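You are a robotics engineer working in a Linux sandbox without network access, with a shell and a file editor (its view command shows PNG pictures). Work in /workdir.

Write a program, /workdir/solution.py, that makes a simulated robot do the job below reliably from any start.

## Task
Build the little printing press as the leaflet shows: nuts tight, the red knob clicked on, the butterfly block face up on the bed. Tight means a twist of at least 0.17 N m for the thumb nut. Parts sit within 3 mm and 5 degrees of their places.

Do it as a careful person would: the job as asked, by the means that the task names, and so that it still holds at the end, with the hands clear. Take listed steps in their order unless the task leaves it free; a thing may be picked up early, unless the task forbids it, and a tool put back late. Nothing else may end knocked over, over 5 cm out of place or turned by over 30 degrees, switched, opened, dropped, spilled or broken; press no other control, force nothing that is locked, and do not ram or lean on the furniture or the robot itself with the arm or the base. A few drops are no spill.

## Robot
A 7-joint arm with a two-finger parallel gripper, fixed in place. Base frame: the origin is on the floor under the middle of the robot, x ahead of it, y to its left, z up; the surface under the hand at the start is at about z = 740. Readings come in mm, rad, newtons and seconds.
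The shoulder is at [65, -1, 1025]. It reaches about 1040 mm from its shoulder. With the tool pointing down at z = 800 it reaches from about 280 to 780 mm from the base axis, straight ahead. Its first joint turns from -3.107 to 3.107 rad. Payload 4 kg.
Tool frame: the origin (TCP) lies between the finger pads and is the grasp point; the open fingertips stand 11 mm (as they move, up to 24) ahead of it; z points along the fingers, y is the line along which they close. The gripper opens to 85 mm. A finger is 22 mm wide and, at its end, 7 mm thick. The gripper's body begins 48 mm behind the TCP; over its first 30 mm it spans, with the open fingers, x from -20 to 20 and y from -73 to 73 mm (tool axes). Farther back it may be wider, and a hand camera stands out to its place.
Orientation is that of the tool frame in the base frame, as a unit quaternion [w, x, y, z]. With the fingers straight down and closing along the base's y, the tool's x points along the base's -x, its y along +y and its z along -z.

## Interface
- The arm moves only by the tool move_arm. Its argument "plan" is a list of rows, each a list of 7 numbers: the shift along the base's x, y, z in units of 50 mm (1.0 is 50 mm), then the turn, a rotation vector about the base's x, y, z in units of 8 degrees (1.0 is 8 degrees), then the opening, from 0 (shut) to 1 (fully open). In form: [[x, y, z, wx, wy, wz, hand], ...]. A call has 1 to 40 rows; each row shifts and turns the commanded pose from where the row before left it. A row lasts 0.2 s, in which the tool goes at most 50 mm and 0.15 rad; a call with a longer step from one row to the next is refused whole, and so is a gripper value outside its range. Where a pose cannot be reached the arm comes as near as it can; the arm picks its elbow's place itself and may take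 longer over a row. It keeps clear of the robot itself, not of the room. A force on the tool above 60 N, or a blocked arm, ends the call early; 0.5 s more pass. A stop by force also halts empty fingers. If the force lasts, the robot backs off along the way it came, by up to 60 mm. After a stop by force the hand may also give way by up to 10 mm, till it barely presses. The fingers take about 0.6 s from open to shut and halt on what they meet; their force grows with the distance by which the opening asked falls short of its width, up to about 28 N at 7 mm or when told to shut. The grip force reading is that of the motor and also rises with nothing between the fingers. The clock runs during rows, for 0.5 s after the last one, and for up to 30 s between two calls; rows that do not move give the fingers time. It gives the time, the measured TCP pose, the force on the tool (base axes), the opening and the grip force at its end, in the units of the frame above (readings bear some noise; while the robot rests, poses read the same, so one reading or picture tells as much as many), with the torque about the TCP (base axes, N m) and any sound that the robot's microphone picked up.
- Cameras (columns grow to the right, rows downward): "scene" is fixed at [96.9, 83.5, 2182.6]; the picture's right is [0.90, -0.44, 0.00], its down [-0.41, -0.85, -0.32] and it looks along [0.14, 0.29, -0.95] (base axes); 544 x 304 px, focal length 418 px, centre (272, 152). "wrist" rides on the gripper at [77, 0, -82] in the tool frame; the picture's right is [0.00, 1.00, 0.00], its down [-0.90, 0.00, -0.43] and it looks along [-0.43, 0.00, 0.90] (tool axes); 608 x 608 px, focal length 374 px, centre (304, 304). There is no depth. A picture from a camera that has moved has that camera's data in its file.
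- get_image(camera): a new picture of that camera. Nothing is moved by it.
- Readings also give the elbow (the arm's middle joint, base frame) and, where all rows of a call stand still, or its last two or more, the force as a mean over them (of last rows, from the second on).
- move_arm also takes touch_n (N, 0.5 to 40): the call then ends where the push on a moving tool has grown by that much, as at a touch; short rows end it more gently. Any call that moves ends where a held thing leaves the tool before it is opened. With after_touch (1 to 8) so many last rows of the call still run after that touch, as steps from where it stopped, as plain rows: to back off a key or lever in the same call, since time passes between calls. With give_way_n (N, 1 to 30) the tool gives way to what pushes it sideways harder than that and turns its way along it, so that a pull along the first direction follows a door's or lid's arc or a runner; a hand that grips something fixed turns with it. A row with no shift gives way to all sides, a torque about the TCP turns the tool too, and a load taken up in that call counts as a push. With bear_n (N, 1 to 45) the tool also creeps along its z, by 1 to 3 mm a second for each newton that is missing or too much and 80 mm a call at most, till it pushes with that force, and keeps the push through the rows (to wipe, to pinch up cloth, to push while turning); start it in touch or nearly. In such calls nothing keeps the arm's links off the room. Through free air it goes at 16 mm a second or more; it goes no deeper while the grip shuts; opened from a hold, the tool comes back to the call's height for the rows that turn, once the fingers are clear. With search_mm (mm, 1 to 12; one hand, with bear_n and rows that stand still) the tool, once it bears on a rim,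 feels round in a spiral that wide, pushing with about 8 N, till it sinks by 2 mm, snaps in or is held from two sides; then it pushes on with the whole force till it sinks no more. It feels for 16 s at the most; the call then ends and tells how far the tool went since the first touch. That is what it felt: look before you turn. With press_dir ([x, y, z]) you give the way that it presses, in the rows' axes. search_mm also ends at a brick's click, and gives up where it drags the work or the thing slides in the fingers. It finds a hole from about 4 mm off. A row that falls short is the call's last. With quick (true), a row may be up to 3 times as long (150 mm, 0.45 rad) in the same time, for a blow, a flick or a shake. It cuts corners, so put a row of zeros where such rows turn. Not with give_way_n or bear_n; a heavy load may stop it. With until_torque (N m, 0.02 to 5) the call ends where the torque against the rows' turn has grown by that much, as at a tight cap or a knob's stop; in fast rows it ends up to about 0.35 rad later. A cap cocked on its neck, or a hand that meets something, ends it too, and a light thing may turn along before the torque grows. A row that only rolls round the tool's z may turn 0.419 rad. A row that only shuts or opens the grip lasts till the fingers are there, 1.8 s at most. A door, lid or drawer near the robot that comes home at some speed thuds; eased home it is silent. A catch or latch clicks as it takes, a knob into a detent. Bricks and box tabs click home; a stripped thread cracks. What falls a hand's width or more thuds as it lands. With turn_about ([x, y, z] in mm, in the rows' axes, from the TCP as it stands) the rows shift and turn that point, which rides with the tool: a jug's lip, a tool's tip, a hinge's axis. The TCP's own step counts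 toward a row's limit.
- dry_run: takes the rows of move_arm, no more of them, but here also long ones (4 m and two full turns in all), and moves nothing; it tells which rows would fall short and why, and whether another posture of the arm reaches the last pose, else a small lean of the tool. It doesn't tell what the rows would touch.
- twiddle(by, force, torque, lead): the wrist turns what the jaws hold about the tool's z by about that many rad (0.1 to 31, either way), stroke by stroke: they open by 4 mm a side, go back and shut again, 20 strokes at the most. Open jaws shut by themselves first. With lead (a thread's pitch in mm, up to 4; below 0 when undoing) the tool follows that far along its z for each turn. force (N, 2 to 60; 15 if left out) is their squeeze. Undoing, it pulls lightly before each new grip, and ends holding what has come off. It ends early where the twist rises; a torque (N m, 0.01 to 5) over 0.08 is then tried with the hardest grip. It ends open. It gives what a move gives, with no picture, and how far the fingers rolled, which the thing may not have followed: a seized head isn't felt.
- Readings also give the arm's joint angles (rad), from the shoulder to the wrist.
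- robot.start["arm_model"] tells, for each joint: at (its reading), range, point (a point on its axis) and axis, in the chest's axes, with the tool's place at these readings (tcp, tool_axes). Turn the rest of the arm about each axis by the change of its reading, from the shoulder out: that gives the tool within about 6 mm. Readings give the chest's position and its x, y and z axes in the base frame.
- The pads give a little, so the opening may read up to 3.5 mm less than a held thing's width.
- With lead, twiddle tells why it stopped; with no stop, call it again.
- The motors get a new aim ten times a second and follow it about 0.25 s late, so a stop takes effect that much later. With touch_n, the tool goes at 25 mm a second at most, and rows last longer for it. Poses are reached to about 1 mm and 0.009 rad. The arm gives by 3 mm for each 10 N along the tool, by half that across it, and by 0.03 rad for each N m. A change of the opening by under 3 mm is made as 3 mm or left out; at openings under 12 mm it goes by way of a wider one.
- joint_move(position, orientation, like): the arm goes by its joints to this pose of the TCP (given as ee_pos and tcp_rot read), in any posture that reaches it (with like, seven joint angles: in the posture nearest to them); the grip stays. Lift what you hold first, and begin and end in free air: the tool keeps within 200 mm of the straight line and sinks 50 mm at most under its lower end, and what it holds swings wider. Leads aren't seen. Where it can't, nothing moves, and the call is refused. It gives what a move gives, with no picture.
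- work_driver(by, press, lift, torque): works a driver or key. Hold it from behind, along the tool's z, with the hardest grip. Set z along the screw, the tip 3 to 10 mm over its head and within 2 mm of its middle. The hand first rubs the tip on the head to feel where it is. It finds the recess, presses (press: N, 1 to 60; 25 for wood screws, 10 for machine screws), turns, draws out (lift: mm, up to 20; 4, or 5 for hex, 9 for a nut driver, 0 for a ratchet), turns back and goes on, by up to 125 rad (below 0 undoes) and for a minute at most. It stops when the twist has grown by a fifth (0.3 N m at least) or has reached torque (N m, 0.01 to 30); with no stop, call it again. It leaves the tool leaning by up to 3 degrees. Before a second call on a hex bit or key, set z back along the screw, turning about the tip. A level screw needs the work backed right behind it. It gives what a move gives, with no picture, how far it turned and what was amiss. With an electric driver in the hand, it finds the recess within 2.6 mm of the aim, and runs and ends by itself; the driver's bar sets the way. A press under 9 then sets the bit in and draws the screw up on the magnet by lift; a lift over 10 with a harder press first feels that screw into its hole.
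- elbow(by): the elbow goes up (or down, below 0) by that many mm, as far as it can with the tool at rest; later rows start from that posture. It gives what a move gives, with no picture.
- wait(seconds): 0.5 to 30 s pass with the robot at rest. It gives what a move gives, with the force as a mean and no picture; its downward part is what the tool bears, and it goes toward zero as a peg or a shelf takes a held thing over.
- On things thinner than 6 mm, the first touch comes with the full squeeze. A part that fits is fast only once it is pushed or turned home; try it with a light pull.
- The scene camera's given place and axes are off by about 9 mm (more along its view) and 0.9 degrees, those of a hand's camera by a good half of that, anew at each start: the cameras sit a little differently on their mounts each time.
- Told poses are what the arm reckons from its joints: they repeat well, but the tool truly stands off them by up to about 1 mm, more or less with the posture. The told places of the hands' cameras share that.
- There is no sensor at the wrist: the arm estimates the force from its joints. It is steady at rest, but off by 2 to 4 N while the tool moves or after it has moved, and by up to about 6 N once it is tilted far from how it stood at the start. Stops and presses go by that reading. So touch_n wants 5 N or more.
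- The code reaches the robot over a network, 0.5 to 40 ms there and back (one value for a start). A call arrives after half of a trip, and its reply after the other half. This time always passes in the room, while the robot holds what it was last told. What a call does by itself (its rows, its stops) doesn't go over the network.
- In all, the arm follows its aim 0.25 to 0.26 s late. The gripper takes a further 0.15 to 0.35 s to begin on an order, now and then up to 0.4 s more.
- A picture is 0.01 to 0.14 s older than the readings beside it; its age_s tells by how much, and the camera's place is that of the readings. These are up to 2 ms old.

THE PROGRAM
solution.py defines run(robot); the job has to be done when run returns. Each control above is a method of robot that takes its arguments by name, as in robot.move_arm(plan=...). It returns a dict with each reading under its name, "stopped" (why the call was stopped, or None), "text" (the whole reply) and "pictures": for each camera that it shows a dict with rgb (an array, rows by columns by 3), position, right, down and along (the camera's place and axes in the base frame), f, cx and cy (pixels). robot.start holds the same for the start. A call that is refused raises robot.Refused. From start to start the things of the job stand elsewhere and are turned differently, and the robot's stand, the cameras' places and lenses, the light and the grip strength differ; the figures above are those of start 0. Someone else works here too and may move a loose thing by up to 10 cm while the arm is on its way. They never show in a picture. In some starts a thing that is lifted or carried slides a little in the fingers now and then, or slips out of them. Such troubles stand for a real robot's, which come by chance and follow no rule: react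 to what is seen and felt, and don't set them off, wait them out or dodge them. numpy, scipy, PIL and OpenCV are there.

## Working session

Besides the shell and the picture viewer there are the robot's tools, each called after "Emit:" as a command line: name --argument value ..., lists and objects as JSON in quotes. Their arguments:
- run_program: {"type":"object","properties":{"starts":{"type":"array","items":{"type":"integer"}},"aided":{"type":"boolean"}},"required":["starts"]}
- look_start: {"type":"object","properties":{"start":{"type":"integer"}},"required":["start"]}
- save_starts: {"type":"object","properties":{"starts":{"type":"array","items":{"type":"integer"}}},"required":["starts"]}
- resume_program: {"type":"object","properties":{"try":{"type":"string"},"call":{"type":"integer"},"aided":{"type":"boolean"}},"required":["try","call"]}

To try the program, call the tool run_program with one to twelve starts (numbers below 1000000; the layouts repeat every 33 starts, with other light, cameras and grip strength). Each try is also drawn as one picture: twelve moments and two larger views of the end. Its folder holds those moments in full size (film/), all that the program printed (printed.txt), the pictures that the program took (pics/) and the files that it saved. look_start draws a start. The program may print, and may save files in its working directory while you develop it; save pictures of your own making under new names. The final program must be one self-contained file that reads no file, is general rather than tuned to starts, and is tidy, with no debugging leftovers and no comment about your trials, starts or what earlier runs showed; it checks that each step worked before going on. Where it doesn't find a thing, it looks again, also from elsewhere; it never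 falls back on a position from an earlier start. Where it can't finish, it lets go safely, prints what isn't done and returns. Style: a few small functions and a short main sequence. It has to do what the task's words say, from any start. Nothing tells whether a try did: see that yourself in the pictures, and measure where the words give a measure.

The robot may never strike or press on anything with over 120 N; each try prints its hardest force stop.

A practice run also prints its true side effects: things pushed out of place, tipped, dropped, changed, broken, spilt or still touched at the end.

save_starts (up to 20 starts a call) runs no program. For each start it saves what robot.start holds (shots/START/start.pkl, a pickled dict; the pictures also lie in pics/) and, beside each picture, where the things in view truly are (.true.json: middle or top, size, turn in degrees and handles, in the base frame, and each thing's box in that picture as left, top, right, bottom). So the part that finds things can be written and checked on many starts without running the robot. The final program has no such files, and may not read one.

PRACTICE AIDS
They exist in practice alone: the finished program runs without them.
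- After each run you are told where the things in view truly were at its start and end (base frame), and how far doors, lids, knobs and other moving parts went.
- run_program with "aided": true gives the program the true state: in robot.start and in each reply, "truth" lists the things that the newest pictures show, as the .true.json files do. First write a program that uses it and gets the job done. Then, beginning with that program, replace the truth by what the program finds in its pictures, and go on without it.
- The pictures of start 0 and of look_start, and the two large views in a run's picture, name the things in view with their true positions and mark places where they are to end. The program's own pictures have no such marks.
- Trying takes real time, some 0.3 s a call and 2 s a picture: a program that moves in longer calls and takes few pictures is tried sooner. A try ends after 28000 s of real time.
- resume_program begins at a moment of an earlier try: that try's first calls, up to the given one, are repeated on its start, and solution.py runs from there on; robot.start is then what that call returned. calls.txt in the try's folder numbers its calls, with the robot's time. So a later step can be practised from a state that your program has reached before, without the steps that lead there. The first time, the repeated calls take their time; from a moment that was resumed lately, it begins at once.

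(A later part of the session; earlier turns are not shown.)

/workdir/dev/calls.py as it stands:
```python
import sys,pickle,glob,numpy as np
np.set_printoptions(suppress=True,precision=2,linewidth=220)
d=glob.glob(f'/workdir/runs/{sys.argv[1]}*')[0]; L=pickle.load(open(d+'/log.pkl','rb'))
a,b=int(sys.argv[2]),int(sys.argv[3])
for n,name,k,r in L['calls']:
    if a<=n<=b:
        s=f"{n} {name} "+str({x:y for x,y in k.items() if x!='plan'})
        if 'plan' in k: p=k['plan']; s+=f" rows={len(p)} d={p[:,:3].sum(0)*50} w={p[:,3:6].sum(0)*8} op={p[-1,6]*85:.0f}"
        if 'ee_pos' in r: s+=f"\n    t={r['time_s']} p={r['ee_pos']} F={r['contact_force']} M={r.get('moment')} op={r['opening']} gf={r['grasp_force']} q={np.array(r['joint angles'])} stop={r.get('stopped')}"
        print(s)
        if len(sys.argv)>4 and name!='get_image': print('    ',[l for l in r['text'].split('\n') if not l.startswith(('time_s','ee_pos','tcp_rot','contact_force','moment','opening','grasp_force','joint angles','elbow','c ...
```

Emit:
run_program --starts '[101,118,103,119]' --aided true

```text
start 101: the program ran to its end; ended at 710 s after 249 calls; force stops 0; side effects: none; picture: runs/022_start101/film.png
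truly, at the start (base frame, mm): press base middle [487.0, 430.0, 813.0], turned 137.0 degrees; side frame middle [553.0, 531.0, 795.0], turned 43.0 degrees; bearing block middle [282.0, 669.0, 760.0], turned 72.0 degrees; bridge bar middle [256.0, 728.0, 754.0], turned 133.0 degrees; side frame middle [576.0, 289.0, 795.0], turned 40.0 degrees; bearing block middle [562.0, 115.0, 760.0], turned -158.0 degrees; bridge bar middle [712.0, 351.0, 754.0], turned -129.0 degrees; drive roller middle [529.0, 222.0, 774.0], turned -134.0 degrees; top roller middle [187.0, 539.0, 774.0], turned -134.0 degrees; press bed middle [295.0, 472.0, 753.0], turned -41.0 degrees; butterfly printing block middle [606.0, 51.0, 754.0], turned -162.0 degrees; thumb nut middle [102.0, 557.0, 755.0], turned 143.0 degrees; thumb nut middle [363.0, 295.0, 755.0], turned 130.0 degrees; thumb nut middle [428.0, 231.0, 755.0], turned 29.0 degrees; thumb nut middle [453.0, 189.0, 755.0], turned -147.0 degrees; drive knob middle [630.0, 130.0, 781.0], turned -133.0 degrees
truly, at the end (base frame, mm): press base middle [487.0, 430.0, 813.0], turned 137.0 degrees; side frame middle [454.0, 460.0, 811.0], turned 137.0 degrees; bearing block middle [454.0, 460.0, 837.0], turned 137.0 degrees; bridge bar middle [256.0, 728.0, 754.0], turned 133.0 degrees; side frame middle [519.0, 400.0, 811.0], turned -43.0 degrees; bearing block middle [519.0, 400.0, 837.0], turned -43.0 degrees; bridge bar middle [678.0, 284.0, 754.0], turned -152.0 degrees; drive roller middle [482.0, 434.0, 790.0], turned 47.0 degrees; top roller middle [487.0, 429.0, 820.0], turned 47.0 degrees; press bed middle [295.0, 472.0, 753.0], turned -41.0 degrees; butterfly printing block middle [606.0, 51.0, 754.0], turned -162.0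 degrees; thumb nut middle [102.0, 557.0, 755.0], turned 143.0 degrees; thumb nut middle [536.0, 417.0, 874.0], turned 134.0 degrees; thumb nut middle [453.0, 189.0, 755.0], turned -147.0 degrees; drive knob middle [630.0, 130.0, 781.0], turned -133.0 degrees; press board middle [435.0, 424.0, 753.0], turned -43.0 degrees
3 the bed can't be taken
7 the bridge bar is no longer where it was
8 the bridge bar is no longer where it was
13 the arm didn't get to its aim (None)
14 the arm didn't get to its aim (None)

start 118: the program ran to its end; ended at 526 s after 286 calls; force stops 0; side effects: press bridge0 is still touched; picture: runs/022_start118/film.png
truly, at the start (base frame, mm): press base middle [496.0, 411.0, 813.0], turned -45.0 degrees; side frame middle [477.0, 560.0, 795.0], turned -28.0 degrees; bearing block middle [272.0, 758.0, 751.0], turned 18.0 degrees; bridge bar middle [165.0, 471.0, 754.0], turned 42.0 degrees; side frame middle [655.0, 383.0, 795.0], turned -70.0 degrees; bearing block middle [677.0, 321.0, 760.0], turned -85.0 degrees; bridge bar middle [785.0, 259.0, 754.0], turned 131.0 degrees; drive roller middle [561.0, 184.0, 774.0], turned -135.0 degrees; top roller middle [231.0, 514.0, 774.0], turned -136.0 degrees; press bed middle [337.0, 443.0, 753.0], turned -43.0 degrees; butterfly printing block middle [731.0, 274.0, 754.0], turned -41.0 degrees; thumb nut middle [160.0, 585.0, 755.0], turned 41.0 degrees; thumb nut middle [361.0, 310.0, 755.0], turned 98.0 degrees; thumb nut middle [635.0, 281.0, 755.0], turned -66.0 degrees; thumb nut middle [692.0, 63.0, 755.0], turned 157.0 degrees; drive knob middle [658.0, 88.0, 781.0], turned -135.0 degrees
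truly, at the end (base frame, mm): press base middle [496.0, 411.0, 813.0], turned -45.0 degrees; side frame middle [465.0, 442.0, 811.0], turned 135.0 degrees; bearing block middle [528.0, 379.0, 837.0], turned 135.0 degrees; bridge bar middle [495.0, 410.0, 955.0], turned -47.0 degrees; side frame middle [528.0, 379.0, 811.0], turned -45.0 degrees; bearing block middle [465.0, 442.0, 837.0], turned -44.0 degrees; drive roller middle [502.0, 406.0, 790.0], turned -135.0 degrees; top roller middle [496.0, 410.0, 820.0], turned 45.0 degrees; press bed middle [337.0, 443.0, 753.0], turned -43.0 degrees; thumb nut middle [160.0, 586.0, 755.0], turned 41.0 degrees; thumb nut middle [362.0, 311.0, 755.0], turned 98.0 degrees; thumb nut middle [635.0, 282.0, 755.0], turned -66.0 degrees; drive knob middle [658.0, 88.0, 781.0], turned -135.0 degrees; press board middle [475.0, 390.0, 753.0], turned -45.0 degrees; press leaflet middle [746.0, 568.0, 873.0], turned -55.0 degrees
3 the bed can't be taken
7 the arm didn't get to its aim (None)

start 103: the program ran to its end; ended at 849 s after 364 calls; force stops 0; side effects: press knob is still touched; picture: runs/022_start103/film.png
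truly, at the start (base frame, mm): press base middle [390.0, 375.0, 813.0], turned -45.0 degrees; side frame middle [248.0, 569.0, 795.0], turned -129.0 degrees; bearing block middle [267.0, 630.0, 760.0], turned -150.0 degrees; bridge bar middle [234.0, 694.0, 754.0], turned -15.0 degrees; side frame middle [580.0, 247.0, 795.0], turned 77.0 degrees; bearing block middle [485.0, 57.0, 760.0], turned 51.0 degrees; bridge bar middle [507.0, 179.0, 754.0], turned -128.0 degrees; drive roller middle [454.0, 149.0, 774.0], turned -135.0 degrees; top roller middle [125.0, 478.0, 774.0], turned -135.0 degrees; press bed middle [231.0, 407.0, 753.0], turned -43.0 degrees; butterfly printing block middle [443.0, 247.0, 754.0], turned -51.0 degrees; thumb nut middle [29.0, 617.0, 746.0], turned -3.0 degrees; thumb nut middle [361.0, 614.0, 746.0], turned -128.0 degrees; thumb nut middle [621.0, 88.0, 755.0], turned 105.0 degrees; thumb nut middle [401.0, 117.0, 755.0], turned -175.0 degrees; drive knob middle [552.0, 53.0, 781.0], turned -135.0 degrees
truly, at the end (base frame, mm): press base middle [390.0, 375.0, 813.0], turned -46.0 degrees; side frame middle [358.0, 407.0, 811.0], turned -46.0 degrees; bearing block middle [358.0, 407.0, 841.0], turned 134.0 degrees; bridge bar middle [403.0, 434.0, 801.0], turned 140.0 degrees; side frame middle [421.0, 342.0, 811.0], turned -46.0 degrees; bearing block middle [413.0, 351.0, 872.0], turned 135.0 degrees; bridge bar middle [359.0, 407.0, 863.0], turned -45.0 degrees; drive roller middle [394.0, 369.0, 804.0], turned -83.0 degrees; top roller middle [390.0, 374.0, 839.0], turned -70.0 degrees; press bed middle [231.0, 408.0, 753.0], turned -43.0 degrees; butterfly printing block middle [443.0, 248.0, 754.0], turned -51.0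 degrees; thumb nut middle [29.0, 617.0, 746.0], turned -3.0 degrees; thumb nut middle [341.0, 389.0, 874.0], turned -136.0 degrees; thumb nut middle [621.0, 88.0, 755.0], turned 105.0 degrees; thumb nut middle [401.0, 117.0, 755.0], turned -175.0 degrees; drive knob middle [390.0, 386.0, 947.0], turned 37.0 degrees
3 the bed can't be taken
13 the arm didn't get to its aim (None)

start 119: the program ran to its end; ended at 753 s after 286 calls; force stops 0; side effects: press knob is still touched; picture: runs/022_start119/film.png
truly, at the start (base frame, mm): press base middle [314.0, 461.0, 813.0], turned -44.0 degrees; side frame middle [245.0, 598.0, 795.0], turned -13.0 degrees; bearing block middle [0.0, 533.0, 760.0], turned 139.0 degrees; bridge bar middle [224.0, 715.0, 754.0], turned -154.0 degrees; side frame middle [468.0, 410.0, 795.0], turned -16.0 degrees; bearing block middle [276.0, 187.0, 750.0], turned -122.0 degrees; bridge bar middle [360.0, 169.0, 754.0], turned 0.0 degrees; drive roller middle [381.0, 235.0, 774.0], turned -135.0 degrees; top roller middle [48.0, 561.0, 774.0], turned -135.0 degrees; press bed middle [154.0, 491.0, 753.0], turned -42.0 degrees; butterfly printing block middle [446.0, 280.0, 754.0], turned 18.0 degrees; thumb nut middle [-16.0, 617.0, 755.0], turned -17.0 degrees; thumb nut middle [80.0, 738.0, 755.0], turned 5.0 degrees; thumb nut middle [506.0, 330.0, 755.0], turned 110.0 degrees; thumb nut middle [501.0, 244.0, 755.0], turned 70.0 degrees; drive knob middle [479.0, 140.0, 781.0], turned -135.0 degrees
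truly, at the end (base frame, mm): press base middle [313.0, 461.0, 813.0], turned -45.0 degrees; side frame middle [282.0, 493.0, 811.0], turned 135.0 degrees; bearing block middle [281.0, 493.0, 843.0], turned 135.0 degrees; bridge bar middle [385.0, 369.0, 754.0], turned 134.0 degrees; side frame middle [346.0, 429.0, 816.0], turned 135.0 degrees; bearing block middle [338.0, 437.0, 869.0], turned 136.0 degrees; bridge bar middle [360.0, 169.0, 754.0], turned 0.0 degrees; drive roller middle [318.0, 456.0, 808.0], turned -75.0 degrees; top roller middle [314.0, 461.0, 838.0], turned -74.0 degrees; press bed middle [154.0, 491.0, 753.0], turned -42.0 degrees; butterfly printing block middle [446.0, 281.0, 754.0], turned 18.0 degrees; thumb nut middle [-16.0, 617.0, 755.0], turned -17.0 degrees; thumb nut middle [80.0, 738.0, 755.0], turned 5.0 degrees; thumb nut middle [264.0, 474.0, 874.0], turned 142.0 degrees; thumb nut middle [501.0, 244.0, 755.0], turned 70.0 degrees; drive knob middle [315.0, 478.0, 946.0], turned 51.0 degrees
3 the bed can't be taken
7 the fingers missed the bridge bar
8 the bridge bar is no longer where it was
13 the arm didn't get to its aim (None)
(cell.base.T, Z * 60), 260)
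    ~~~~~~~~~^^^^^^^^^^^^^^^^^^^^^^^^^^^^^^^^^
  File "solution.py", line 739, in look
    self.travel(T)
    ~~~~~~~~~~~^^^
  File "solution.py", line 725, in travel
    arm.follow([up] + arc(up, over), rest=2 * np.allclose(over, goal))
    ~~~~~~~~~~^^^^^^^^^^^^^^^^^^^^^^^^^^^^^^^^^^^^^^^^^^^^^^^^^^^^^^^^
  File "solution.py", line 358, in follow
    raise Trouble(f"the arm didn't get to its aim ({stopped})")
<run_path>.Trouble: the arm didn't get to its aim (None)
```

```bash
cd /workdir; for s in 103 118; do echo == $s; grep -E "probe|before|search|insert|twiddle|rolled|TROUBLE|push|pull|stub" runs/022_start$s/notes.txt | cut -c1-420; done
```

```text
== 103
50 t150 insert side frame 0 [ 0.16  0.59  0.14  0.19 -0.04 -0.08] [1.8, 1.0, 0.5]
68 t185 insert side frame 0 [-0.31  0.41 -0.08  0.1   0.08  0.16] [1.0, -0.4, 1.7]
87 t218 insert drive roller 0 [-0.08 -0.05  0.35  0.09  0.06  0.1 ] [0.5, 0.1, -1.3]
94 t230 TROUBLE 3 the bed can't be taken
110 t274 insert top roller 0 [ 0.22  0.08 -1.77 -0.12 -0.02  0.09] [1.6, 0.4, -4.1]
131 t308 insert bearing block 0 [-0.64 -0.55 -1.2  -0.07  0.06  0.08] [1.2, 0.1, -0.6]
152 t345 insert bearing block 0 [-0.46 -0.65 12.59 -0.06 -0.09  0.09] [0.5, 1.0, -0.4]
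153 t350 search [ 1.23 -0.52 -8.31  0.35  0.6  -0.17] [0.3, 0.7, 1.0] ['mean force: [-1.07, 0.09, 4.69]', 'the tool went since the first touch: [1.0, -0.9, -21.1]', 'stopped in row 3: it sank and bears again, or is held from two sides; the commanded pose is now the measured one']
154 t351 insert bearing block 1 [ 1.02 -0.87 -1.21  0.35  0.6  -0.17] [0.6, -0.3, -1.7]
174 t386 probe -1.6 -1.6 [-1.51 -0.94 22.51 -0.02  0.01  0.38] [-1.65 -0.51 19.81 -0.02  0.01  0.38] [1.4, 1.3, 0.3]
177 t388 probe -1.6 -0.8 [-1.44 -1.29 22.71 -0.02  0.01 -0.13] [-1.72 -1.29 19.81 -0.02  0.01 -0.13] [1.1, 0.6, -0.3]
180 t391 probe -1.6 0.0 [-1.72 -0.58 22.91 -0.02  0.01 -0.13] [-1.59  0.83 19.91 -0.02  0.01 -0.13] [0.7, 0.6, -0.2]
183 t394 probe -1.6 0.8 [-2.01 -0.02 22.91 -0.02  0.01 -0.13] [-2.01  0.12 19.81 -0.02  0.01 -0.13] [1.2, 1.0, 0.4]
186 t397 probe -1.6 1.6 [-1.59  2.1  22.61 -0.02  0.01  0.38] [-1.52  2.46 19.71 -0.02  0.01  0.38] [1.3, -0.3, 0.8]
189 t400 probe -0.8 -1.6 [-0.38 -1.92 23.11 -0.02  0.01 -0.13] [-0.24 -1.93  7.81  0.09 -0.03 -0.13] [0.8, 0.0, 1.7]
192 t402 probe -0.8 -0.8 [-0.59 -1.29 10.71 -0.06 -0.09 -0.03] [-0.38 -0.65  7.41 -0.02  0.01 -0.03] [0.9, -0.6, 1.6]
195 t405 probe -0.8 0.0 [-0.73 -1.01 11.21  0.05 -0.14  0.12] [-0.6  -0.58  7.91  0.   -0.24  0.12] [3.2, -2.4, 1.5]
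198 t408 probe -0.8 0.8 [-0.67 -0.51 10.01 -0.1  -0.2   0.12] [-0.67 -0.51  7.61 -0.1  -0.2   0.12] [1.6, -3.3, 2.1]
201 t411 probe -0.8 1.6 [-0.6  -0.02  8.31 -0.55  0.23 -0.03] [-0.53 -0.09  7.71 -0.4   0.29 -0.03] [2.0, -0.9, 1.0]
204 t414 probe 0.0 -1.6 [-0.1  -0.65 11.31 -0.06 -0.09  0.12] [ 0.4  -1.29  2.81 -0.06 -0.09 -0.03] [0.8, 0.6, 0.3]
207 t416 probe 0.0 -0.8 [ 0.04 -1.08 10.91 -0.06 -0.09  0.12] [ 0.04 -0.23  7.71 -0.06 -0.09  0.12] [0.5, 0.3, 0.5]
210 t419 probe 0.0 0.0 [-0.31 -0.3  10.41 -0.08  0.16 -0.24] [-0.1  -0.37  7.51 -0.08  0.16 -0.28] [1.3, 0.7, 0.5]
213 t422 probe 0.0 0.8 [-0.1  -0.51 10.71  0.18  0.18  0.23] [ 0.25 -0.3   7.61  0.18  0.18  0.23] [-1.2, -0.3, 0.2]
216 t425 probe 0.0 1.6 [-0.1   0.05  9.61 -0.25 -0.26 -0.28] [-0.1  -0.23  7.71 -0.15 -0.31 -0.28] [0.1, 0.9, 0.4]
219 t427 probe 0.8 -1.6 [ 0.75 -0.93 11.81  0.07  0.22  0.23] [ 0.82 -1.29  1.51  0.07  0.22  0.23] [1.4, 0.7, 0.2]
222 t430 probe 0.8 -0.8 [ 0.75 -0.37 10.41  0.07  0.22  0.23] [ 0.46 -0.37  3.01  0.07  0.22  0.23] [1.8, 0.5, 0.8]
225 t433 probe 0.8 0.0 [ 0.39 -0.3  11.21 -0.15 -0.31 -0.28] [ 0.32 -0.23  7.31  0.11 -0.29 -0.39] [0.9, 0.6, 0.7]
228 t436 probe 0.8 0.8 [ 0.96 -0.01 11.51 -0.18  0.2   0.23] [ 0.96 -0.15  7.61 -0.18  0.2   0.23] [-1.2, -2.1, 1.1]
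231 t438 probe 0.8 1.6 [ 1.03  0.06  9.21 -0.55  0.23  0.23] [ 0.68 -0.16  7.21 -0.44  0.19  0.23] [-2.8, -3.5, 1.6]
234 t441 probe 1.6 -1.6 [ 0.75 -0.23 10.71  0.15 -0.18 -0.13] [ 0.82 -0.3   7.61  0.26 -0.23 -0.13] [-2.0, -0.8, 0.3]
237 t444 probe 1.6 -0.8 [ 0.96 -0.15 10.41  0.24  0.03  0.23] [ 1.1  -0.01  7.51  0.05 -0.14  0.12] [-2.1, -0.1, 0.2]
240 t447 probe 1.6 0.0 [ 1.31 -0.08 10.21  0.16  0.43  0.12] [ 0.96 -0.01  7.31  0.05  0.48  0.23] [-2.2, -0.5, -0.4]
243 t450 probe 1.6 0.8 [ 1.1  -0.01 10.11 -0.06 -0.09 -0.24] [ 1.03 -0.23  7.41  0.18  0.18 -0.13] [0.2, -0.1, -0.8]
246 t453 probe 1.6 1.6 [ 1.03 -0.08 10.11 -0.23  0.1  -0.03] [ 1.1   0.27  7.31 -0.18  0.2   0.12] [-1.2, -1.2, 0.5]
249 t456 before 1.5 0 0 [ 2.37  1.69 19.11  0.26 -0.23  0.12]
250 t461 search [-0.88 -0.58  7.21  0.29 -0.74  0.23] [1.8, -0.1, 1.3] ['mean force: [1.63, -0.34, 6.39]', 'the tool went since the first touch: [-4.0, 0.4, -12.1]', 'stopped in row 3: it sank and bears again, or is held from two sides; the commanded pose is now the measured one']
251 t465 search [ 0.82 -1.43 -0.99  0.32 -0.38  0.23] [1.8, 2.0, 1.4] ['mean force: [0.9, -0.59, 7.23]', 'the tool went since the first touch: [0.5, -1.6, -8.2]', 'stopped in row 3: it sank and bears again, or is held from two sides; the commanded pose is now the measured one']
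254 t469 before -1.5 0 0 [-0.53 -0.09  7.41 -0.27 -0.01  0.23]
255 t475 search [ 0.54 -1.15 -0.99 -0.22  0.72 -0.39] [1.2, 1.0, 0.9] ['mean force: [1.29, -1.2, 6.91]', 'the tool went since the first touch: [0.0, -1.6, -8.3]', 'stopped in row 3: it sank and bears again, or is held from two sides; the commanded pose is now the measured one']
258 t479 before 0 1.5 0 [ 0.04  0.62 18.71 -0.17 -0.05 -0.03]
259 t484 search [ 0.82 -1.15 -1.09 -0.33  0.14  0.02] [1.4, 1.6, 1.2] ['mean force: [0.75, 0.37, 5.6]', 'the tool went since the first touch: [-1.9, -3.1, -20.2]', 'stopped in row 3: it sank and bears again, or is held from two sides; the commanded pose is now the measured one']
262 t488 before 0 -1.5 0 [-0.24 -1.36 -1.09  0.03  0.12 -0.03]
265 t492 before 0 0 1.5 [0.18 0.06 7.01 0.13 0.07 1.36]
266 t497 search [-0.1  -1.36 -1.29  0.26 -0.23  1.36] [1.7, 0.2, 1.4] ['mean force: [0.35, -0.68, 7.49]', 'the tool went since the first touch: [-1.2, -0.9, -8.2]', 'stopped in row 3: it sank and bears again, or is held from two sides; the commanded pose is now the measured one']
269 t501 before 1 1 -1 [ 0.6   1.33 19.01  0.13  0.07 -0.86]
270 t506 search [-0.31 -0.58  6.31 -1.32 -0.44 -0.6 ] [2.2, -0.6, 1.7] ['mean force: [2.16, -1.72, 6.44]', 'the tool went since the first touch: [-2.2, -0.6, -12.7]', 'stopped in row 3: it sank and bears again, or is held from two sides; the commanded pose is now the measured one']
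271 t508 search [-0.24 -0.37 -1.39 -0.55 -0.39 -0.5 ] [2.0, -2.0, 1.6] ['mean force: [1.78, -1.85, 6.2]', 'the tool went since the first touch: [0.2, 0.0, -7.5]', 'stopped in row 3: it sank and bears again, or is held from two sides; the commanded pose is now the measured one']
274 t512 before -2.5 2 0 [-2.79  2.45 18.91  0.03  0.12 -0.13]
275 t518 search [-0.45 -1.15  6.11  0.08 -0.65  0.23] [2.5, -1.8, 1.0] ['mean force: [1.73, -1.08, 7.13]', 'the tool went since the first touch: [-1.1, -4.0, -12.7]', 'stopped in row 3: it sank and bears again, or is held from two sides; the commanded pose is now the measured one']
276 t536 search [ 0.74  0.2  -1.99 -0.56  0.49 -0.03] [-0.1, 0.2, 6.9] ['mean force: [1.93, -1.42, 7.54]', 'the tool went since the first touch: [1.8, -0.2, -0.5]']
280 t539 insert bridge bar 0 [ 0.75 -0.01 18.21 -0.12  0.06  1.15] [1.2, -2.0, -0.1]
281 t544 search [ 1.17 -1.43  5.81 -1.07  0.45  0.53] [1.3, 0.2, 0.4] ['mean force: [1.37, -0.58, 5.45]', 'the tool went since the first touch: [-0.6, -1.4, -12.5]', 'stopped in row 3: it sank and bears again, or is held from two sides; the commanded pose is now the measured one']
282 t545 insert bridge bar 1 [ 1.17 -1.57  5.51 -0.97  0.41  0.64] [1.1, 0.3, -0.7]
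283 t548 search [ 1.1  -1.36 -2.19 -0.1   0.42  0.53] [1.7, -0.3, -0.4] ['mean force: [0.54, -1.35, 5.28]', 'the tool went since the first touch: [-0.3, 0.0, -7.5]', 'stopped in row 3: it sank and bears again, or is held from two sides; the commanded pose is now the measured one']
284 t549 insert bridge bar 2 [ 1.1  -1.36 -1.09 -0.1   0.42  0.53] [1.6, -0.3, -1.8]
304 t583 insert bridge bar 0 [-0.14 -0.51  7.69 -0.02  0.32 -0.04] [1.9, 0.5, 0.9]
305 t587 search [ 0.92 -1.72 -0.51 -0.04 -0.04  0.11] [2.5, 1.3, -0.3] ['mean force: [0.79, -0.18, 6.66]', 'the tool went since the first touch: [-0.2, -1.8, -8.2]', 'stopped in row 3: it sank and bears again, or is held from two sides; the commanded pose is now the measured one']
306 t588 insert bridge bar 1 [ 0.92 -1.72 -0.51  0.11  0.02  0.11] [2.7, 1.3, -0.6]
326 t621 insert thumb nut 0 [ 0.53  0.59  8.72 -0.01  0.01  0.24] [1.8, 0.2, -0.3]
327 t628 search [ 0.11 -1.25  4.52  1.52  0.12 -0.23] [2.1, 1.4, 0.6] ['mean force: [1.37, 0.0, 7.27]', 'the tool went since the first touch: [-0.3, -0.4, -0.2]', 'stopped in row 3: it sank and bears again, or is held from two sides; the commanded pose is now the measured one']
328 t630 insert thumb nut 1 [ 0.11 -1.25  4.52  1.52  0.12 -0.23] [2.3, 1.3, 0.5]
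329 t652 twiddle None ['mean force: [0.99, 0.9, -0.13]', 'fingers rolled: 6.004', 'strokes: 3'] [340.9, 390.3, 900.7] [-0.29, 0.04, -0.02] [1.401, 0.604, 0.709, 1.653, -0.44, 1.026, -2.646] [   0.4    0.8   -0.7    2.8    2.5 -164. ]
330 t659 rolled [0.709, 0.569, -0.374, 1.625, 0.255, 0.972, 0.894]
331 t696 twiddle None ['mean force: [1.61, 0.63, 0.29]', 'fingers rolled: 10.001', 'strokes: 4'] [340.6, 389.3, 899.5] [-0.23, 0.27, 0.0] [1.311, 0.571, 0.552, 1.653, -0.33, 0.99, -2.321] [   0.1   -0.2   -1.9    2.6    1.6 -139.8]
332 t702 rolled [0.668, 0.579, -0.44, 1.628, 0.305, 0.977, 0.946]
333 t768 twiddle None ['mean force: [0.54, 0.68, 0.09]', 'fingers rolled: 17.453', 'strokes: 6'] [340.3, 389.6, 896.6] [-0.21, 0.04, -0.19] [1.599, 0.756, 1.1, 1.656, -0.709, 1.169, -3.054] [ -0.2   0.1  -4.8  -3.3  -1.3 159.5]
334 t776 rolled [0.92, 0.546, -0.054, 1.63, 0.052, 0.956, 0.834]
335 t794 twiddle the twist at the wrist rose to the torque asked for ['mean force: [1.62, 0.9, 0.48]', 'fingers rolled: 3.892', 'strokes: 3', 'stopped: the twist at the wrist rose to the torque asked for'] [340.7, 389.8, 896.2] [-0.26, 0.23, 0.03] [1.443, 0.635, 0.782, 1.653, -0.49, 1.047, -2.229] [   0.2    0.3   -5.2    2.2    1.4 -142.5]
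336 t801 rolled [0.826, 0.555, -0.19, 1.627, 0.136, 0.958, 0.946]
343 t814 stub 0.51 [ 0.7  0.5  0.3 -0.  -0.   0. ]
361 t844 insert knob 0 [ 1.02  0.28  0.52  0.2  -0.17 -0.06] [5.0, -3.8, -0.2]
362 t845 TROUBLE 13 the arm didn't get to its aim (None)
== 118
50 t154 insert side frame 0 [-0.26  0.21  0.32  0.02  0.01  0.11] [0.8, -0.5, 0.9]
85 t226 insert side frame 0 [  0.11   0.64 100.7   -0.08   0.21  -0.02] [0.7, 0.0, 0.1]
86 t237 search [-1.66  0.71 20.6  -0.31 -0.75 -0.13] [1.1, 1.0, -2.7] ['mean force: [1.16, 0.17, -0.14]', 'the tool went since the first touch: [-1.1, 1.5, -80.1]']
87 t238 insert side frame 1 [-1.52  1.    0.2  -0.26 -0.86  0.23] [1.1, -0.5, 0.5]
106 t272 insert drive roller 0 [-0.46  0.19  0.25 -0.21 -0.08  0.11] [0.4, -0.2, 0.3]
113 t282 TROUBLE 3 the bed can't be taken
129 t319 insert top roller 0 [-0.21 -0.16 -1.46 -0.02 -0.26 -0.19] [1.0, 0.4, -4.4]
150 t352 insert bearing block 0 [-0.07 -0.27 -1.19 -0.14  0.06 -0.12] [-1.6, -1.9, 2.3]
190 t428 insert bearing block 0 [-0.16 -0.26 -1.31  0.15 -0.04 -0.2 ] [-0.7, -1.1, 0.4]
210 t461 probe -1.6 -1.6 [-1.55 -1.58 23.61  0.09  0.01  0.21] [-0.99 -1.86  7.71  0.09  0.01  0.21] [-0.2, 1.7, 2.0]
213 t463 probe -1.6 -0.8 [-1.06 -0.51 10.81  0.05 -0.1  -0.26] [-1.35 -0.23  7.51  0.05 -0.1  -0.26] [2.0, -1.8, 6.7]
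216 t466 probe -1.6 0.0 [-1.27 -0.16 11.01  0.05 -0.1  -0.26] [-1.13 -0.3   7.41  0.03  0.16 -0.26] [1.7, -5.2, 6.8]
219 t469 probe -1.6 0.8 [-1.13 -0.16 10.81 -0.38  0.08 -0.26] [-1.35 -0.09  7.41 -0.42 -0.03 -0.15] [0.9, -3.7, 0.9]
222 t471 probe -1.6 1.6 [-1.27 -0.3   9.11 -0.02  0.05 -0.  ] [-1.27 -0.3   8.71 -0.02  0.05 -0.  ] [0.9, -1.1, 0.5]
225 t474 probe -0.8 -1.6 [-1.34 -0.8  11.41 -0.02  0.05 -0.  ] [-1.42 -1.01  7.41 -0.02  0.05 -0.  ] [-0.9, 0.6, 1.3]
228 t476 probe -0.8 -0.8 [-0.28 -0.16 10.61 -0.02  0.05 -0.  ] [-0.29 -0.73  3.11 -0.06 -0.05 -0.  ] [1.0, 0.8, -0.1]
231 t479 probe -0.8 0.0 [-0.71 -0.02 10.31 -0.17 -0.01 -0.  ] [-0.78  0.05  7.21  0.03  0.16 -0.  ] [-0.6, -1.2, 5.7]
234 t482 probe -0.8 0.8 [-0.92  0.05 11.41 -0.23  0.14 -0.  ] [-0.71 -0.02  7.31 -0.02  0.05 -0.  ] [0.4, 0.4, 0.3]
237 t485 probe -0.8 1.6 [-0.43  0.26  9.61 -0.47 -0.13 -0.  ] [-0.78  0.05  7.61 -0.47 -0.13  0.1 ] [-1.9, -2.6, 0.3]
240 t487 probe 0.0 -1.6 [-0.57  0.12 10.51  0.3  -0.08  0.1 ] [-0.43 -0.02  7.31  0.35  0.03  0.1 ] [-1.4, -1.6, 1.1]
243 t490 probe 0.0 -0.8 [-0.21 -0.37 10.71  0.66 -0.1   0.1 ] [ 0.07 -0.23  7.21  0.56 -0.06 -0.36] [-0.4, 0.3, 0.2]
246 t492 probe 0.0 0.0 [-0.14 -0.44 10.51 -0.12  0.1   0.1 ] [ 0.07 -0.09  3.81 -0.27  0.03  0.1 ] [0.2, -0.6, -0.2]
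249 t495 probe 0.0 0.8 [-0.28  0.12 10.91 -0.33  0.18  0.1 ] [-0.43  0.12  7.11 -0.33  0.18  0.1 ] [-2.0, -2.1, 0.1]
252 t498 probe 0.0 1.6 [ 0.14  0.26 10.01 -0.51 -0.24  0.11] [ 0.21  0.33  7.41 -0.51 -0.24  0.11] [-3.2, -2.9, 0.4]
255 t500 probe 0.8 -1.6 [ 0.14 -0.3  10.11  0.6   0.05 -0.15] [ 0.35 -0.23  7.31  0.54  0.2  -0.15] [-1.4, -0.3, 0.5]
258 t503 probe 0.8 -0.8 [ 0.35  0.19 10.81  0.09  0.01 -0.  ] [ 0.42 -0.02  7.21  0.09  0.01 -0.  ] [-2.8, 0.1, 5.6]
261 t505 probe 0.8 0.0 [ 0.28  0.26 10.81 -0.02  0.05 -0.  ] [ 0.35  0.05  7.11  0.09  0.01 -0.  ] [-2.7, 0.9, 5.0]
264 t508 probe 0.8 0.8 [ 0.42  0.12 10.11 -0.06 -0.05 -0.  ] [ 0.21  0.19  7.31  0.09  0.01 -0.  ] [-4.3, -0.5, 3.6]
267 t510 probe 0.8 1.6 [ 0.35  0.33 10.71 -0.23  0.14 -0.  ] [ 0.63  0.34  7.11 -0.12  0.1  -0.  ] [-7.0, -2.0, 5.0]
270 t513 probe 1.6 -1.6 [ 0.56 -0.16 12.41  0.43  0.24  0.1 ] [0.42 0.12 7.01 0.48 0.34 0.1 ] [-0.7, 3.3, 0.9]
273 t515 probe 1.6 -0.8 [ 0.71 -1.29 10.41  0.09  0.01  0.1 ] [ 0.49 -0.51  7.11  0.24  0.07  0.1 ] [-3.3, 5.7, 4.6]
276 t518 probe 1.6 0.0 [ 0.64 -0.94 11.01 -0.23  0.14 -0.  ] [ 0.7   0.26  7.11  0.03  0.16 -0.  ] [-5.0, 4.2, 5.2]
279 t520 probe 1.6 0.8 [ 0.92  0.05 10.61 -0.08  0.2   0.1 ] [ 0.56  0.26  6.71 -0.12  0.1   0.1 ] [-6.9, 2.7, 3.4]
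282 t523 probe 1.6 1.6 [ 0.71  0.41 10.11 -0.33  0.18  0.1 ] [ 0.7   0.41  7.11 -0.23  0.14  0.1 ] [-7.9, 0.9, 3.6]
284 t525 TROUBLE 7 the arm didn't get to its aim (None)
```

```bash
cd /workdir && python dev/calls.py 022_start103 358 363 t | cut -c1-400; grep -E "insert|search|twiddle|TROUBLE|push|pull|stub|examine b|last look" runs/022_start119/notes.txt | tail -22 | cut -c1-330;  python - <<'E'
import pickle
L=pickle.load(open('/workdir/runs/022_start103/log.pkl','rb'))
for n,t in L['truth'][-6:]:
    print(n,[x for x in t if 'nut' in x['name'] or 'knob' in x['name']][:2])
E
```

```text
358 move_arm {} rows=12 d=[   0.14   -0.01 -128.46] w=[-0.02  0.04 -0.01] op=0
    t=841.4 p=[464.6, 300.6, 804.8] F=[2.0, 0.0, 0.4] M=[0.04, 0.17, -0.22] op=43.7 gf=34.1 q=[ 0.68  0.8   0.33  1.57 -0.59  0.99 -0.84] stop=None
     ['mean force: [2.15, 0.28, 0.29]', "joints allow a turn about the tool's z of: [2.618, -5.236]"]
359 get_image {'camera': 'wrist'}
360 move_arm {} rows=5 d=[-11.39  11.68   0.08] w=[-0.03  0.02 -0.04] op=0
    t=843.0 p=[453.6, 312.1, 805.0] F=[2.2, -0.9, 0.7] M=[-0.08, 0.22, -0.19] op=43.7 gf=33.9 q=[ 0.71  0.79  0.33  1.59 -0.59  0.97 -0.86] stop=None
     ["joints allow a turn about the tool's z of: [2.443, -5.236]"]
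361 move_arm {'touch_n': 7} rows=1 d=[-13.07  13.09  -0.  ] w=[-0.  0.  0.] op=0
    t=844.2 p=[442.4, 324.2, 805.7] F=[5.0, -3.8, -0.2] M=[-0.03, 0.27, -0.17] op=43.7 gf=33.7 q=[ 0.74  0.78  0.33  1.6  -0.6   0.96 -0.89] stop=None
     ["joints allow a turn about the tool's z of: [2.443, -5.236]"]
362 move_arm {'touch_n': 15} rows=1 d=[-3.55  3.56 -0.  ] w=[-0.  0.  0.] op=0
    t=845.0 p=[440.6, 326.0, 806.2] F=[7.1, -7.1, 1.7] M=[0.1, 0.42, -0.1] op=43.7 gf=34.1 q=[ 0.75  0.78  0.33  1.61 -0.6   0.95 -0.9 ] stop=None
     ["joints allow a turn about the tool's z of: [2.443, -5.236]", 'heard: snap']
363 move_arm {} rows=19 d=[-52.38  50.38 169.73] w=[ -1.67 -18.46  93.03] op=0
    t=849.3 p=[384.7, 379.7, 975.3] F=[1.3, 0.3, 0.7] M=[-0.17, 0.31, -0.17] op=43.2 gf=30.9 q=[ 0.91  0.51  0.09  1.41 -0.04  1.23  0.03] stop=None
     ['mean force: [1.35, 0.34, 0.71]', "joints allow a turn about the tool's z of: [3.84, -3.84]", 'heard: pop']
160 t364 examine bearing block bearing block 0.73 118 [1.6 1.2 3.2] 88
163 t371 last look 0.81 [ 2.   0.1  0.  -0.   0.   0.5]
179 t405 examine bearing block bearing block 0.73 100 [ 1.5 -0.8  1. ] 0
182 t411 last look 0.79 [-0.8 -0.4 -0.  -0.   0.  -0.4]
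191 t423 insert bearing block 0 [ 0.15 -0.2  -0.8  -0.15 -0.06 -0.05] [-0.8, -0.9, 2.1]
200 t436 examine bridge bar bridge bar 0.85 232 [-0.2 -0.2  1.7] 6
203 t444 last look 0.81 [ 0.3  0.4  0.  -0.  -0.  -0.3]
219 t471 examine bridge bar bridge bar 0.85 277 [-1.1 -0.6 -1.2] 0
222 t478 last look 0.85 [-0.3 -0.6  0.   0.  -0.   0.1]
227 t486 TROUBLE 7 the fingers missed the bridge bar
233 t495 examine bridge bar knob 0.05 0 [-18.6  -3.   16.6] 0
233 t495 TROUBLE 8 the bridge bar is no longer where it was
242 t515 last look 0.72 [-0.7 -0.1  0.   0.   0.  -0. ]
250 t527 insert thumb nut 0 [ 0.11 -0.97  5.41  0.23  0.    0.08] [-1.5, -0.5, 1.3]
251 t548 twiddle None ['mean force: [-0.08, -0.63, -0.33]', 'fingers rolled: 6.004', 'strokes: 3'] [264.4, 474.9, 900.0] [0.17, -0.06, 0.06] [1.513, 0.67, 0.6, 1.491, -0.405, 1.108, -2.639] [   0.3    1.4   -1.2   -0.2    0.1 -164.1]
253 t592 twiddle None ['mean force: [0.33, -1.08, 0.39]', 'fingers rolled: 10.001', 'strokes: 4'] [264.5, 473.7, 900.3] [0.06, 0.11, -0.01] [1.436, 0.642, 0.466, 1.494, -0.319, 1.079, -2.292] [   0.4    0.2   -0.9   -0.2    0.4 -140.1]
255 t662 twiddle None ['mean force: [-0.25, -1.59, -0.11]', 'fingers rolled: 17.279', 'strokes: 6'] [264.4, 474.3, 898.6] [0.2, -0.08, 0.09] [1.609, 0.71, 0.768, 1.501, -0.515, 1.138, -3.067] [  0.3   0.8  -2.6  -0.5  -0.1 166.7]
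257 t696 twiddle the twist at the wrist rose to the torque asked for ['mean force: [-0.57, -1.71, -0.04]', 'fingers rolled: 4.241', 'strokes: 4', 'stopped: the twist at the wrist rose to the torque asked for'] [264.3, 473.6, 897.6] [0.25, -0.01, 0.02] [1.478, 0.656, 0.529, 1.497, -0.353, 1.082, -2.297] [   0.2    0.1   -3.6    0
265 t716 stub 0.59 [-0.7  0.1  0.8  0.  -0.  -0. ]
274 t733 last look 0.58 [ 0.1  0.5 -0.   0.   0.   0.9]
283 t747 insert knob 0 [ 0.49 -0.44  0.55 -0.13 -0.26  0.24] [-0.1, -5.7, 1.3]
284 t748 TROUBLE 13 the arm didn't get to its aim (None)
359 [{'name': 'thumb nut', 'centre': [29.0, 617.0, 746.0], 'size': [23.0, 23.0, 13.0], 'yaw': -3.0, 'tilt': 0, 'foot_top_z': [740.0, 753.0]}, {'name': 'thumb nut', 'centre': [341.0, 390.0, 874.0], 'size': [23.0, 23.0, 13.0], 'yaw': -136.0, 'tilt': 0, 'foot_top_z': [867.0, 880.0]}]
360 [{'name': 'thumb nut', 'centre': [29.0, 617.0, 746.0], 'size': [23.0, 23.0, 13.0], 'yaw': -3.0, 'tilt': 0, 'foot_top_z': [740.0, 753.0]}, {'name': 'thumb nut', 'centre': [341.0, 390.0, 874.0], 'size': [23.0, 23.0, 13.0], 'yaw': -136.0, 'tilt': 0, 'foot_top_z': [867.0, 880.0]}]
361 [{'name': 'thumb nut', 'centre': [29.0, 617.0, 746.0], 'size': [23.0, 23.0, 13.0], 'yaw': -3.0, 'tilt': 0, 'foot_top_z': [740.0, 753.0]}, {'name': 'thumb nut', 'centre': [341.0, 390.0, 874.0], 'size': [23.0, 23.0, 13.0], 'yaw': -136.0, 'tilt': 0, 'foot_top_z': [867.0, 880.0]}]
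362 [{'name': 'thumb nut', 'centre': [29.0, 617.0, 746.0], 'size': [23.0, 23.0, 13.0], 'yaw': -3.0, 'tilt': 0, 'foot_top_z': [740.0, 753.0]}, {'name': 'thumb nut', 'centre': [341.0, 390.0, 874.0], 'size': [23.0, 23.0, 13.0], 'yaw': -136.0, 'tilt': 0, 'foot_top_z': [867.0, 880.0]}]
363 [{'name': 'thumb nut', 'centre': [29.0, 617.0, 746.0], 'size': [23.0, 23.0, 13.0], 'yaw': -3.0, 'tilt': 0, 'foot_top_z': [740.0, 753.0]}, {'name': 'thumb nut', 'centre': [341.0, 389.0, 874.0], 'size': [23.0, 23.0, 13.0], 'yaw': -136.0, 'tilt': 0, 'foot_top_z': [867.0, 881.0]}]
364 [{'name': 'thumb nut', 'centre': [29.0, 617.0, 746.0], 'size': [23.0, 23.0, 13.0], 'yaw': -3.0, 'tilt': 0, 'foot_top_z': [740.0, 753.0]}, {'name': 'thumb nut', 'centre': [341.0, 389.0, 874.0], 'size': [23.0, 23.0, 13.0], 'yaw': -136.0, 'tilt': 0, 'foot_top_z': [867.0, 881.0]}]
```

```bash
cd /workdir && grep -v " base " runs/022_start101/notes.txt | sed -n '/bridge bar/,$p' | cut -c1-250 | head -50; python dev/calls.py 022_start118 283 284 t | cut -c1-300; cat runs/022_start103/printed.txt
```

```text
201 t447 examine bridge bar bridge bar 0.84 274 [ 0.  -0.   0.7] 3
201 t447 shift bridge bar 14 0 15 15
204 t454 last look 0.06 [ 0.1  0.7 -0.  -0.  -0.   1. ]
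204 t454 TROUBLE 7 the bridge bar is no longer where it was
210 t466 examine bridge bar bridge bar 0.52 28 [22.7 13.8 -0.1] 88
210 t466 shift bridge bar 72 90 10 10
213 t481 last look 0.21 [ 0.9  0.4  0.   0.  -0.   0. ]
213 t481 TROUBLE 8 the bridge bar is no longer where it was
219 t492 examine thumb nut thumb nut 0.84 136 [0.8 0.6 2. ] 0
222 t499 last look 0.88 [-0.6 -0.1  0.   0.  -0.   0. ]
228 t507 held 0.76 [-0.5 -0.1 -0.  -0.  -0.  -0. ] 22.8
230 t510 insert thumb nut 0 [ 0.44  0.74  5.2   0.21 -0.1   0.1 ] [-0.3, -1.6, -0.2]
231 t532 twiddle None ['mean force: [1.58, 0.1, -0.65]', 'fingers rolled: 6.004', 'strokes: 3'] [536.2, 417.7, 900.8] [0.01, 0.14, 0.06] [0.906, 0.925, 0.492, 0.925, -0.398, 1.377, -2.55] [   0.5    0.5   -0.3   -0.9   -0.3 -163.8]
232 t538 rolled [0.576, 0.932, -0.368, 0.904, 0.297, 1.353, 1.143]
233 t574 twiddle None ['mean force: [-1.26, -0.49, 0.08]', 'fingers rolled: 10.001', 'strokes: 4'] [536.3, 417.8, 898.4] [0.08, -0.14, 0.1] [0.867, 0.911, 0.391, 0.935, -0.323, 1.346, -2.257] [   0.6    0.6   -2.7   -0.5    0.1 -145. ]
234 t581 rolled [0.557, 0.932, -0.407, 0.925, 0.325, 1.332, 1.161]
235 t644 twiddle None ['mean force: [-0.4, -1.72, 1.52]', 'fingers rolled: 16.93', 'strokes: 6'] [535.7, 417.4, 895.4] [0.24, -0.07, 0.02] [0.925, 0.927, 0.517, 0.949, -0.408, 1.353, -2.824] [   0.     0.2   -5.7    0.2   -0.9 -179.9]
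236 t651 rolled [0.567, 0.935, -0.403, 0.929, 0.339, 1.333, 1.105]
237 t678 twiddle the twist at the wrist rose to the torque asked for ['mean force: [1.01, -1.09, 0.82]', 'fingers rolled: 4.59', 'strokes: 4', 'stopped: the twist at the wrist rose to the torque asked for'] [535.7, 417.2, 894.2] [-0.02, -0.02, -0.11]
238 t681 rolled [0.545, 0.942, -0.459, 0.93, 0.38, 1.335, 1.344]
241 t684 SEATED thumb nut [-0.6 -0.   0.3 -0.3  0.  -0. ] 0.89
245 t692 TROUBLE 13 the arm didn't get to its aim (None)
247 t705 TROUBLE 14 the arm didn't get to its aim (None)
283 move_arm {} rows=1 d=[0.37 0.05 7.33] w=[ 0.03 -0.09 -0.03] op=0
    t=523.5 p=[465.9, 442.0, 895.1] F=[-6.5, 2.8, -1.6] M=[-0.1, 0.29, -0.03] op=14.1 gf=27.9 q=[ 0.76  0.82 -0.13  1.1   0.11  1.23 -0.11] stop=None
     ["joints allow a turn about the tool's z of: [3.491, -3.665]"]
284 move_arm {} rows=4 d=[-0.86 -1.01 12.35] w=[ 0.09 -0.03  0.  ] op=0
    t=524.8 p=[470.6, 438.6, 909.8] F=[0.9, 0.3, 0.4] M=[-0.12, 0.19, -0.02] op=14.1 gf=28.4 q=[ 0.76  0.81 -0.13  1.09  0.11  1.25 -0.11] stop=None
     ["joints allow a turn about the tool's z of: [3.316, -3.491]"]
3 the bed can't be taken
13 the arm didn't get to its aim (None)
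```

```bash
cd /workdir && sed -n '/^200 /,/^233/p' runs/022_start119/notes.txt | cut -c1-200; python dev/calls.py 022_start119 220 228 | cut -c1-220;  python dev/calls.py 022_start101 242 247 t | cut -c1-260
```

```text
200 t436 examine bridge bar bridge bar 0.85 232 [-0.2 -0.2  1.7] 6
200 t436 shift bridge bar 14 0 11 7
203 t444 last look 0.81 [ 0.3  0.4  0.  -0.  -0.  -0.3]
210 t457 held 0.67 [ 0.2 -0.  -0.  -0.  -0.   0.4] 14.1
219 t471 examine bridge bar bridge bar 0.85 277 [-1.1 -0.6 -1.2] 0
222 t478 last look 0.85 [-0.3 -0.6  0.   0.  -0.   0.1]
225 t482 opening 0.0
227 t486 TROUBLE 7 the fingers missed the bridge bar
233 t495 examine bridge bar knob 0.05 0 [-18.6  -3.   16.6] 0
220 move_arm {} rows=9 d=[-1.95  8.37 22.61] w=[  0.04   0.05 -49.92] op=28
    t=475.1 p=[458.6, 394.8, 921.1] F=[0.1, -1.3, 0.8] M=[0.33, -0.05, -0.1] op=28.1 gf=0.1 q=[ 0.86  0.69  0.17  1.26 -0.12  1.19  0.09] stop=None
221 move_arm {} rows=10 d=[   0.2    0.  -100.6] w=[-0.07 -0.06  0.04] op=28
    t=477.7 p=[458.8, 394.5, 820.8] F=[-0.6, -1.7, 1.3] M=[0.26, -0.08, 0.14] op=28.1 gf=0.1 q=[ 0.88  0.81  0.18  1.39 -0.16  0.95  0.12] stop=None
222 get_image {'camera': 'wrist'}
223 move_arm {} rows=1 d=[-0.14 -0.56 -2.92] w=[0.02 0.04 0.08] op=28
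    t=478.5 p=[458.8, 393.7, 817.6] F=[-0.7, -0.4, 0.9] M=[0.03, -0.28, 0.04] op=28.1 gf=0.0 q=[ 0.88  0.82  0.18  1.39 -0.16  0.94  0.12] stop=None
224 move_arm {'touch_n': 8} rows=2 d=[  0.07   0.12 -41.87] w=[0.02 0.04 0.02] op=28
    t=480.7 p=[459.1, 394.0, 776.2] F=[-0.5, -1.4, 1.2] M=[0.28, 0.18, 0.09] op=28.1 gf=0.1 q=[ 0.87  0.88  0.16  1.42 -0.16  0.86  0.12] stop=None
225 move_arm {} rows=3 d=[0. 0. 0.] w=[0. 0. 0.] op=0
    t=482.4 p=[459.0, 394.0, 776.2] F=[-0.5, -1.3, 1.2] M=[0.3, 0.17, 0.11] op=0.0 gf=21.4 q=[ 0.87  0.88  0.16  1.42 -0.16  0.86  0.12] stop=None
226 move_arm {} rows=3 d=[0. 0. 0.] w=[0. 0. 0.] op=28
    t=484.1 p=[459.0, 394.0, 776.2] F=[-0.5, -1.2, 1.1] M=[0.28, 0.19, 0.11] op=28.1 gf=0.1 q=[ 0.87  0.88  0.16  1.42 -0.16  0.86  0.12] stop=None
227 move_arm {} rows=4 d=[-0.  0. 45.] w=[ 0. -0. -0.] op=28
    t=485.5 p=[459.3, 394.2, 821.4] F=[-0.7, -0.6, -0.6] M=[0.05, -0.15, -0.18] op=28.1 gf=0.0 q=[ 0.87  0.81  0.17  1.39 -0.15  0.95  0.11] stop=None
228 move_arm {} rows=11 d=[ -8.91   0.82 100.24] w=[  0.03   0.03 -50.09] op=28
    t=488.2 p=[449.7, 395.5, 921.5] F=[0.2, -0.5, 1.3] M=[0.15, 0.08, 0.02] op=28.1 gf=0.0 q=[ 1.    0.7   0.4   1.29 -0.27  1.2  -0.68] stop=None
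242 move_arm {} rows=8 d=[-95.44  48.98 -10.91] w=[  0.04   0.21 -21.3 ] op=29
    t=686.5 p=[440.9, 466.5, 928.8] F=[0.9, -0.1, 1.6] M=[0.11, 0.18, 0.06] op=29.2 gf=0.1 q=[ 0.72  0.83 -0.39  1.03  0.3   1.33  0.83] stop=None
     ['mean force: [0.71, -0.17, 1.34]', "joints allow a turn about the tool's z of: [4.363, -2.443]"]
243 get_image {'camera': 'wrist'}
244 move_arm {} rows=16 d=[15.72 19.68 -7.03] w=[ 0.03  0.04 99.93] op=29
    t=690.4 p=[455.5, 485.5, 920.5] F=[-0.3, -1.1, 1.2] M=[0.06, -0.06, 0.06] op=29.2 gf=0.2 q=[ 0.62  0.96 -0.73  0.92  0.59  1.43  2.45] stop=None
     ["joints allow a turn about the tool's z of: [6.109, -0.698]"]
245 move_arm {} rows=5 d=[  0.13   0.12 -31.17] w=[0.01 0.06 0.01] op=29
    t=691.9 p=[455.4, 484.7, 900.0] F=[-0.8, -5.1, 16.2] M=[-0.42, 0.15, -0.1] op=30.3 gf=3.4 q=[ 0.62  0.97 -0.72  0.96  0.6   1.38  2.42] stop=None
     ['mean force: [-1.16, -5.01, 16.4]', "joints allow a turn about the tool's z of: [6.109, -0.698]"]
246 move_arm {} rows=40 d=[ 134.39 -273.01   21.37] w=[   1.51    0.01 -164.3 ] op=29
    t=700.4 p=[589.7, 213.1, 910.9] F=[1.7, -1.1, 0.1] M=[0.15, 0.35, 0.04] op=29.2 gf=0.0 q=[ 0.33  0.72 -0.11  1.25  0.09  1.16  0.32] stop=None
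     ["joints allow a turn about the tool's z of: [4.014, -3.142]"]
247 move_arm {} rows=21 d=[   8.07 -153.69   -0.12] w=[  0.36   0.08 -88.47] op=29
    t=705.1 p=[597.0, 58.7, 911.1] F=[1.5, 0.6, 0.7] M=[-0.11, 0.31, 0.1] op=29.2 gf=0.1 q=[ 0.27  0.66  0.27  1.37 -0.17  1.13 -0.75] stop=None
     ["joints allow a turn about the tool's z of: [2.793, -4.538]"]
```

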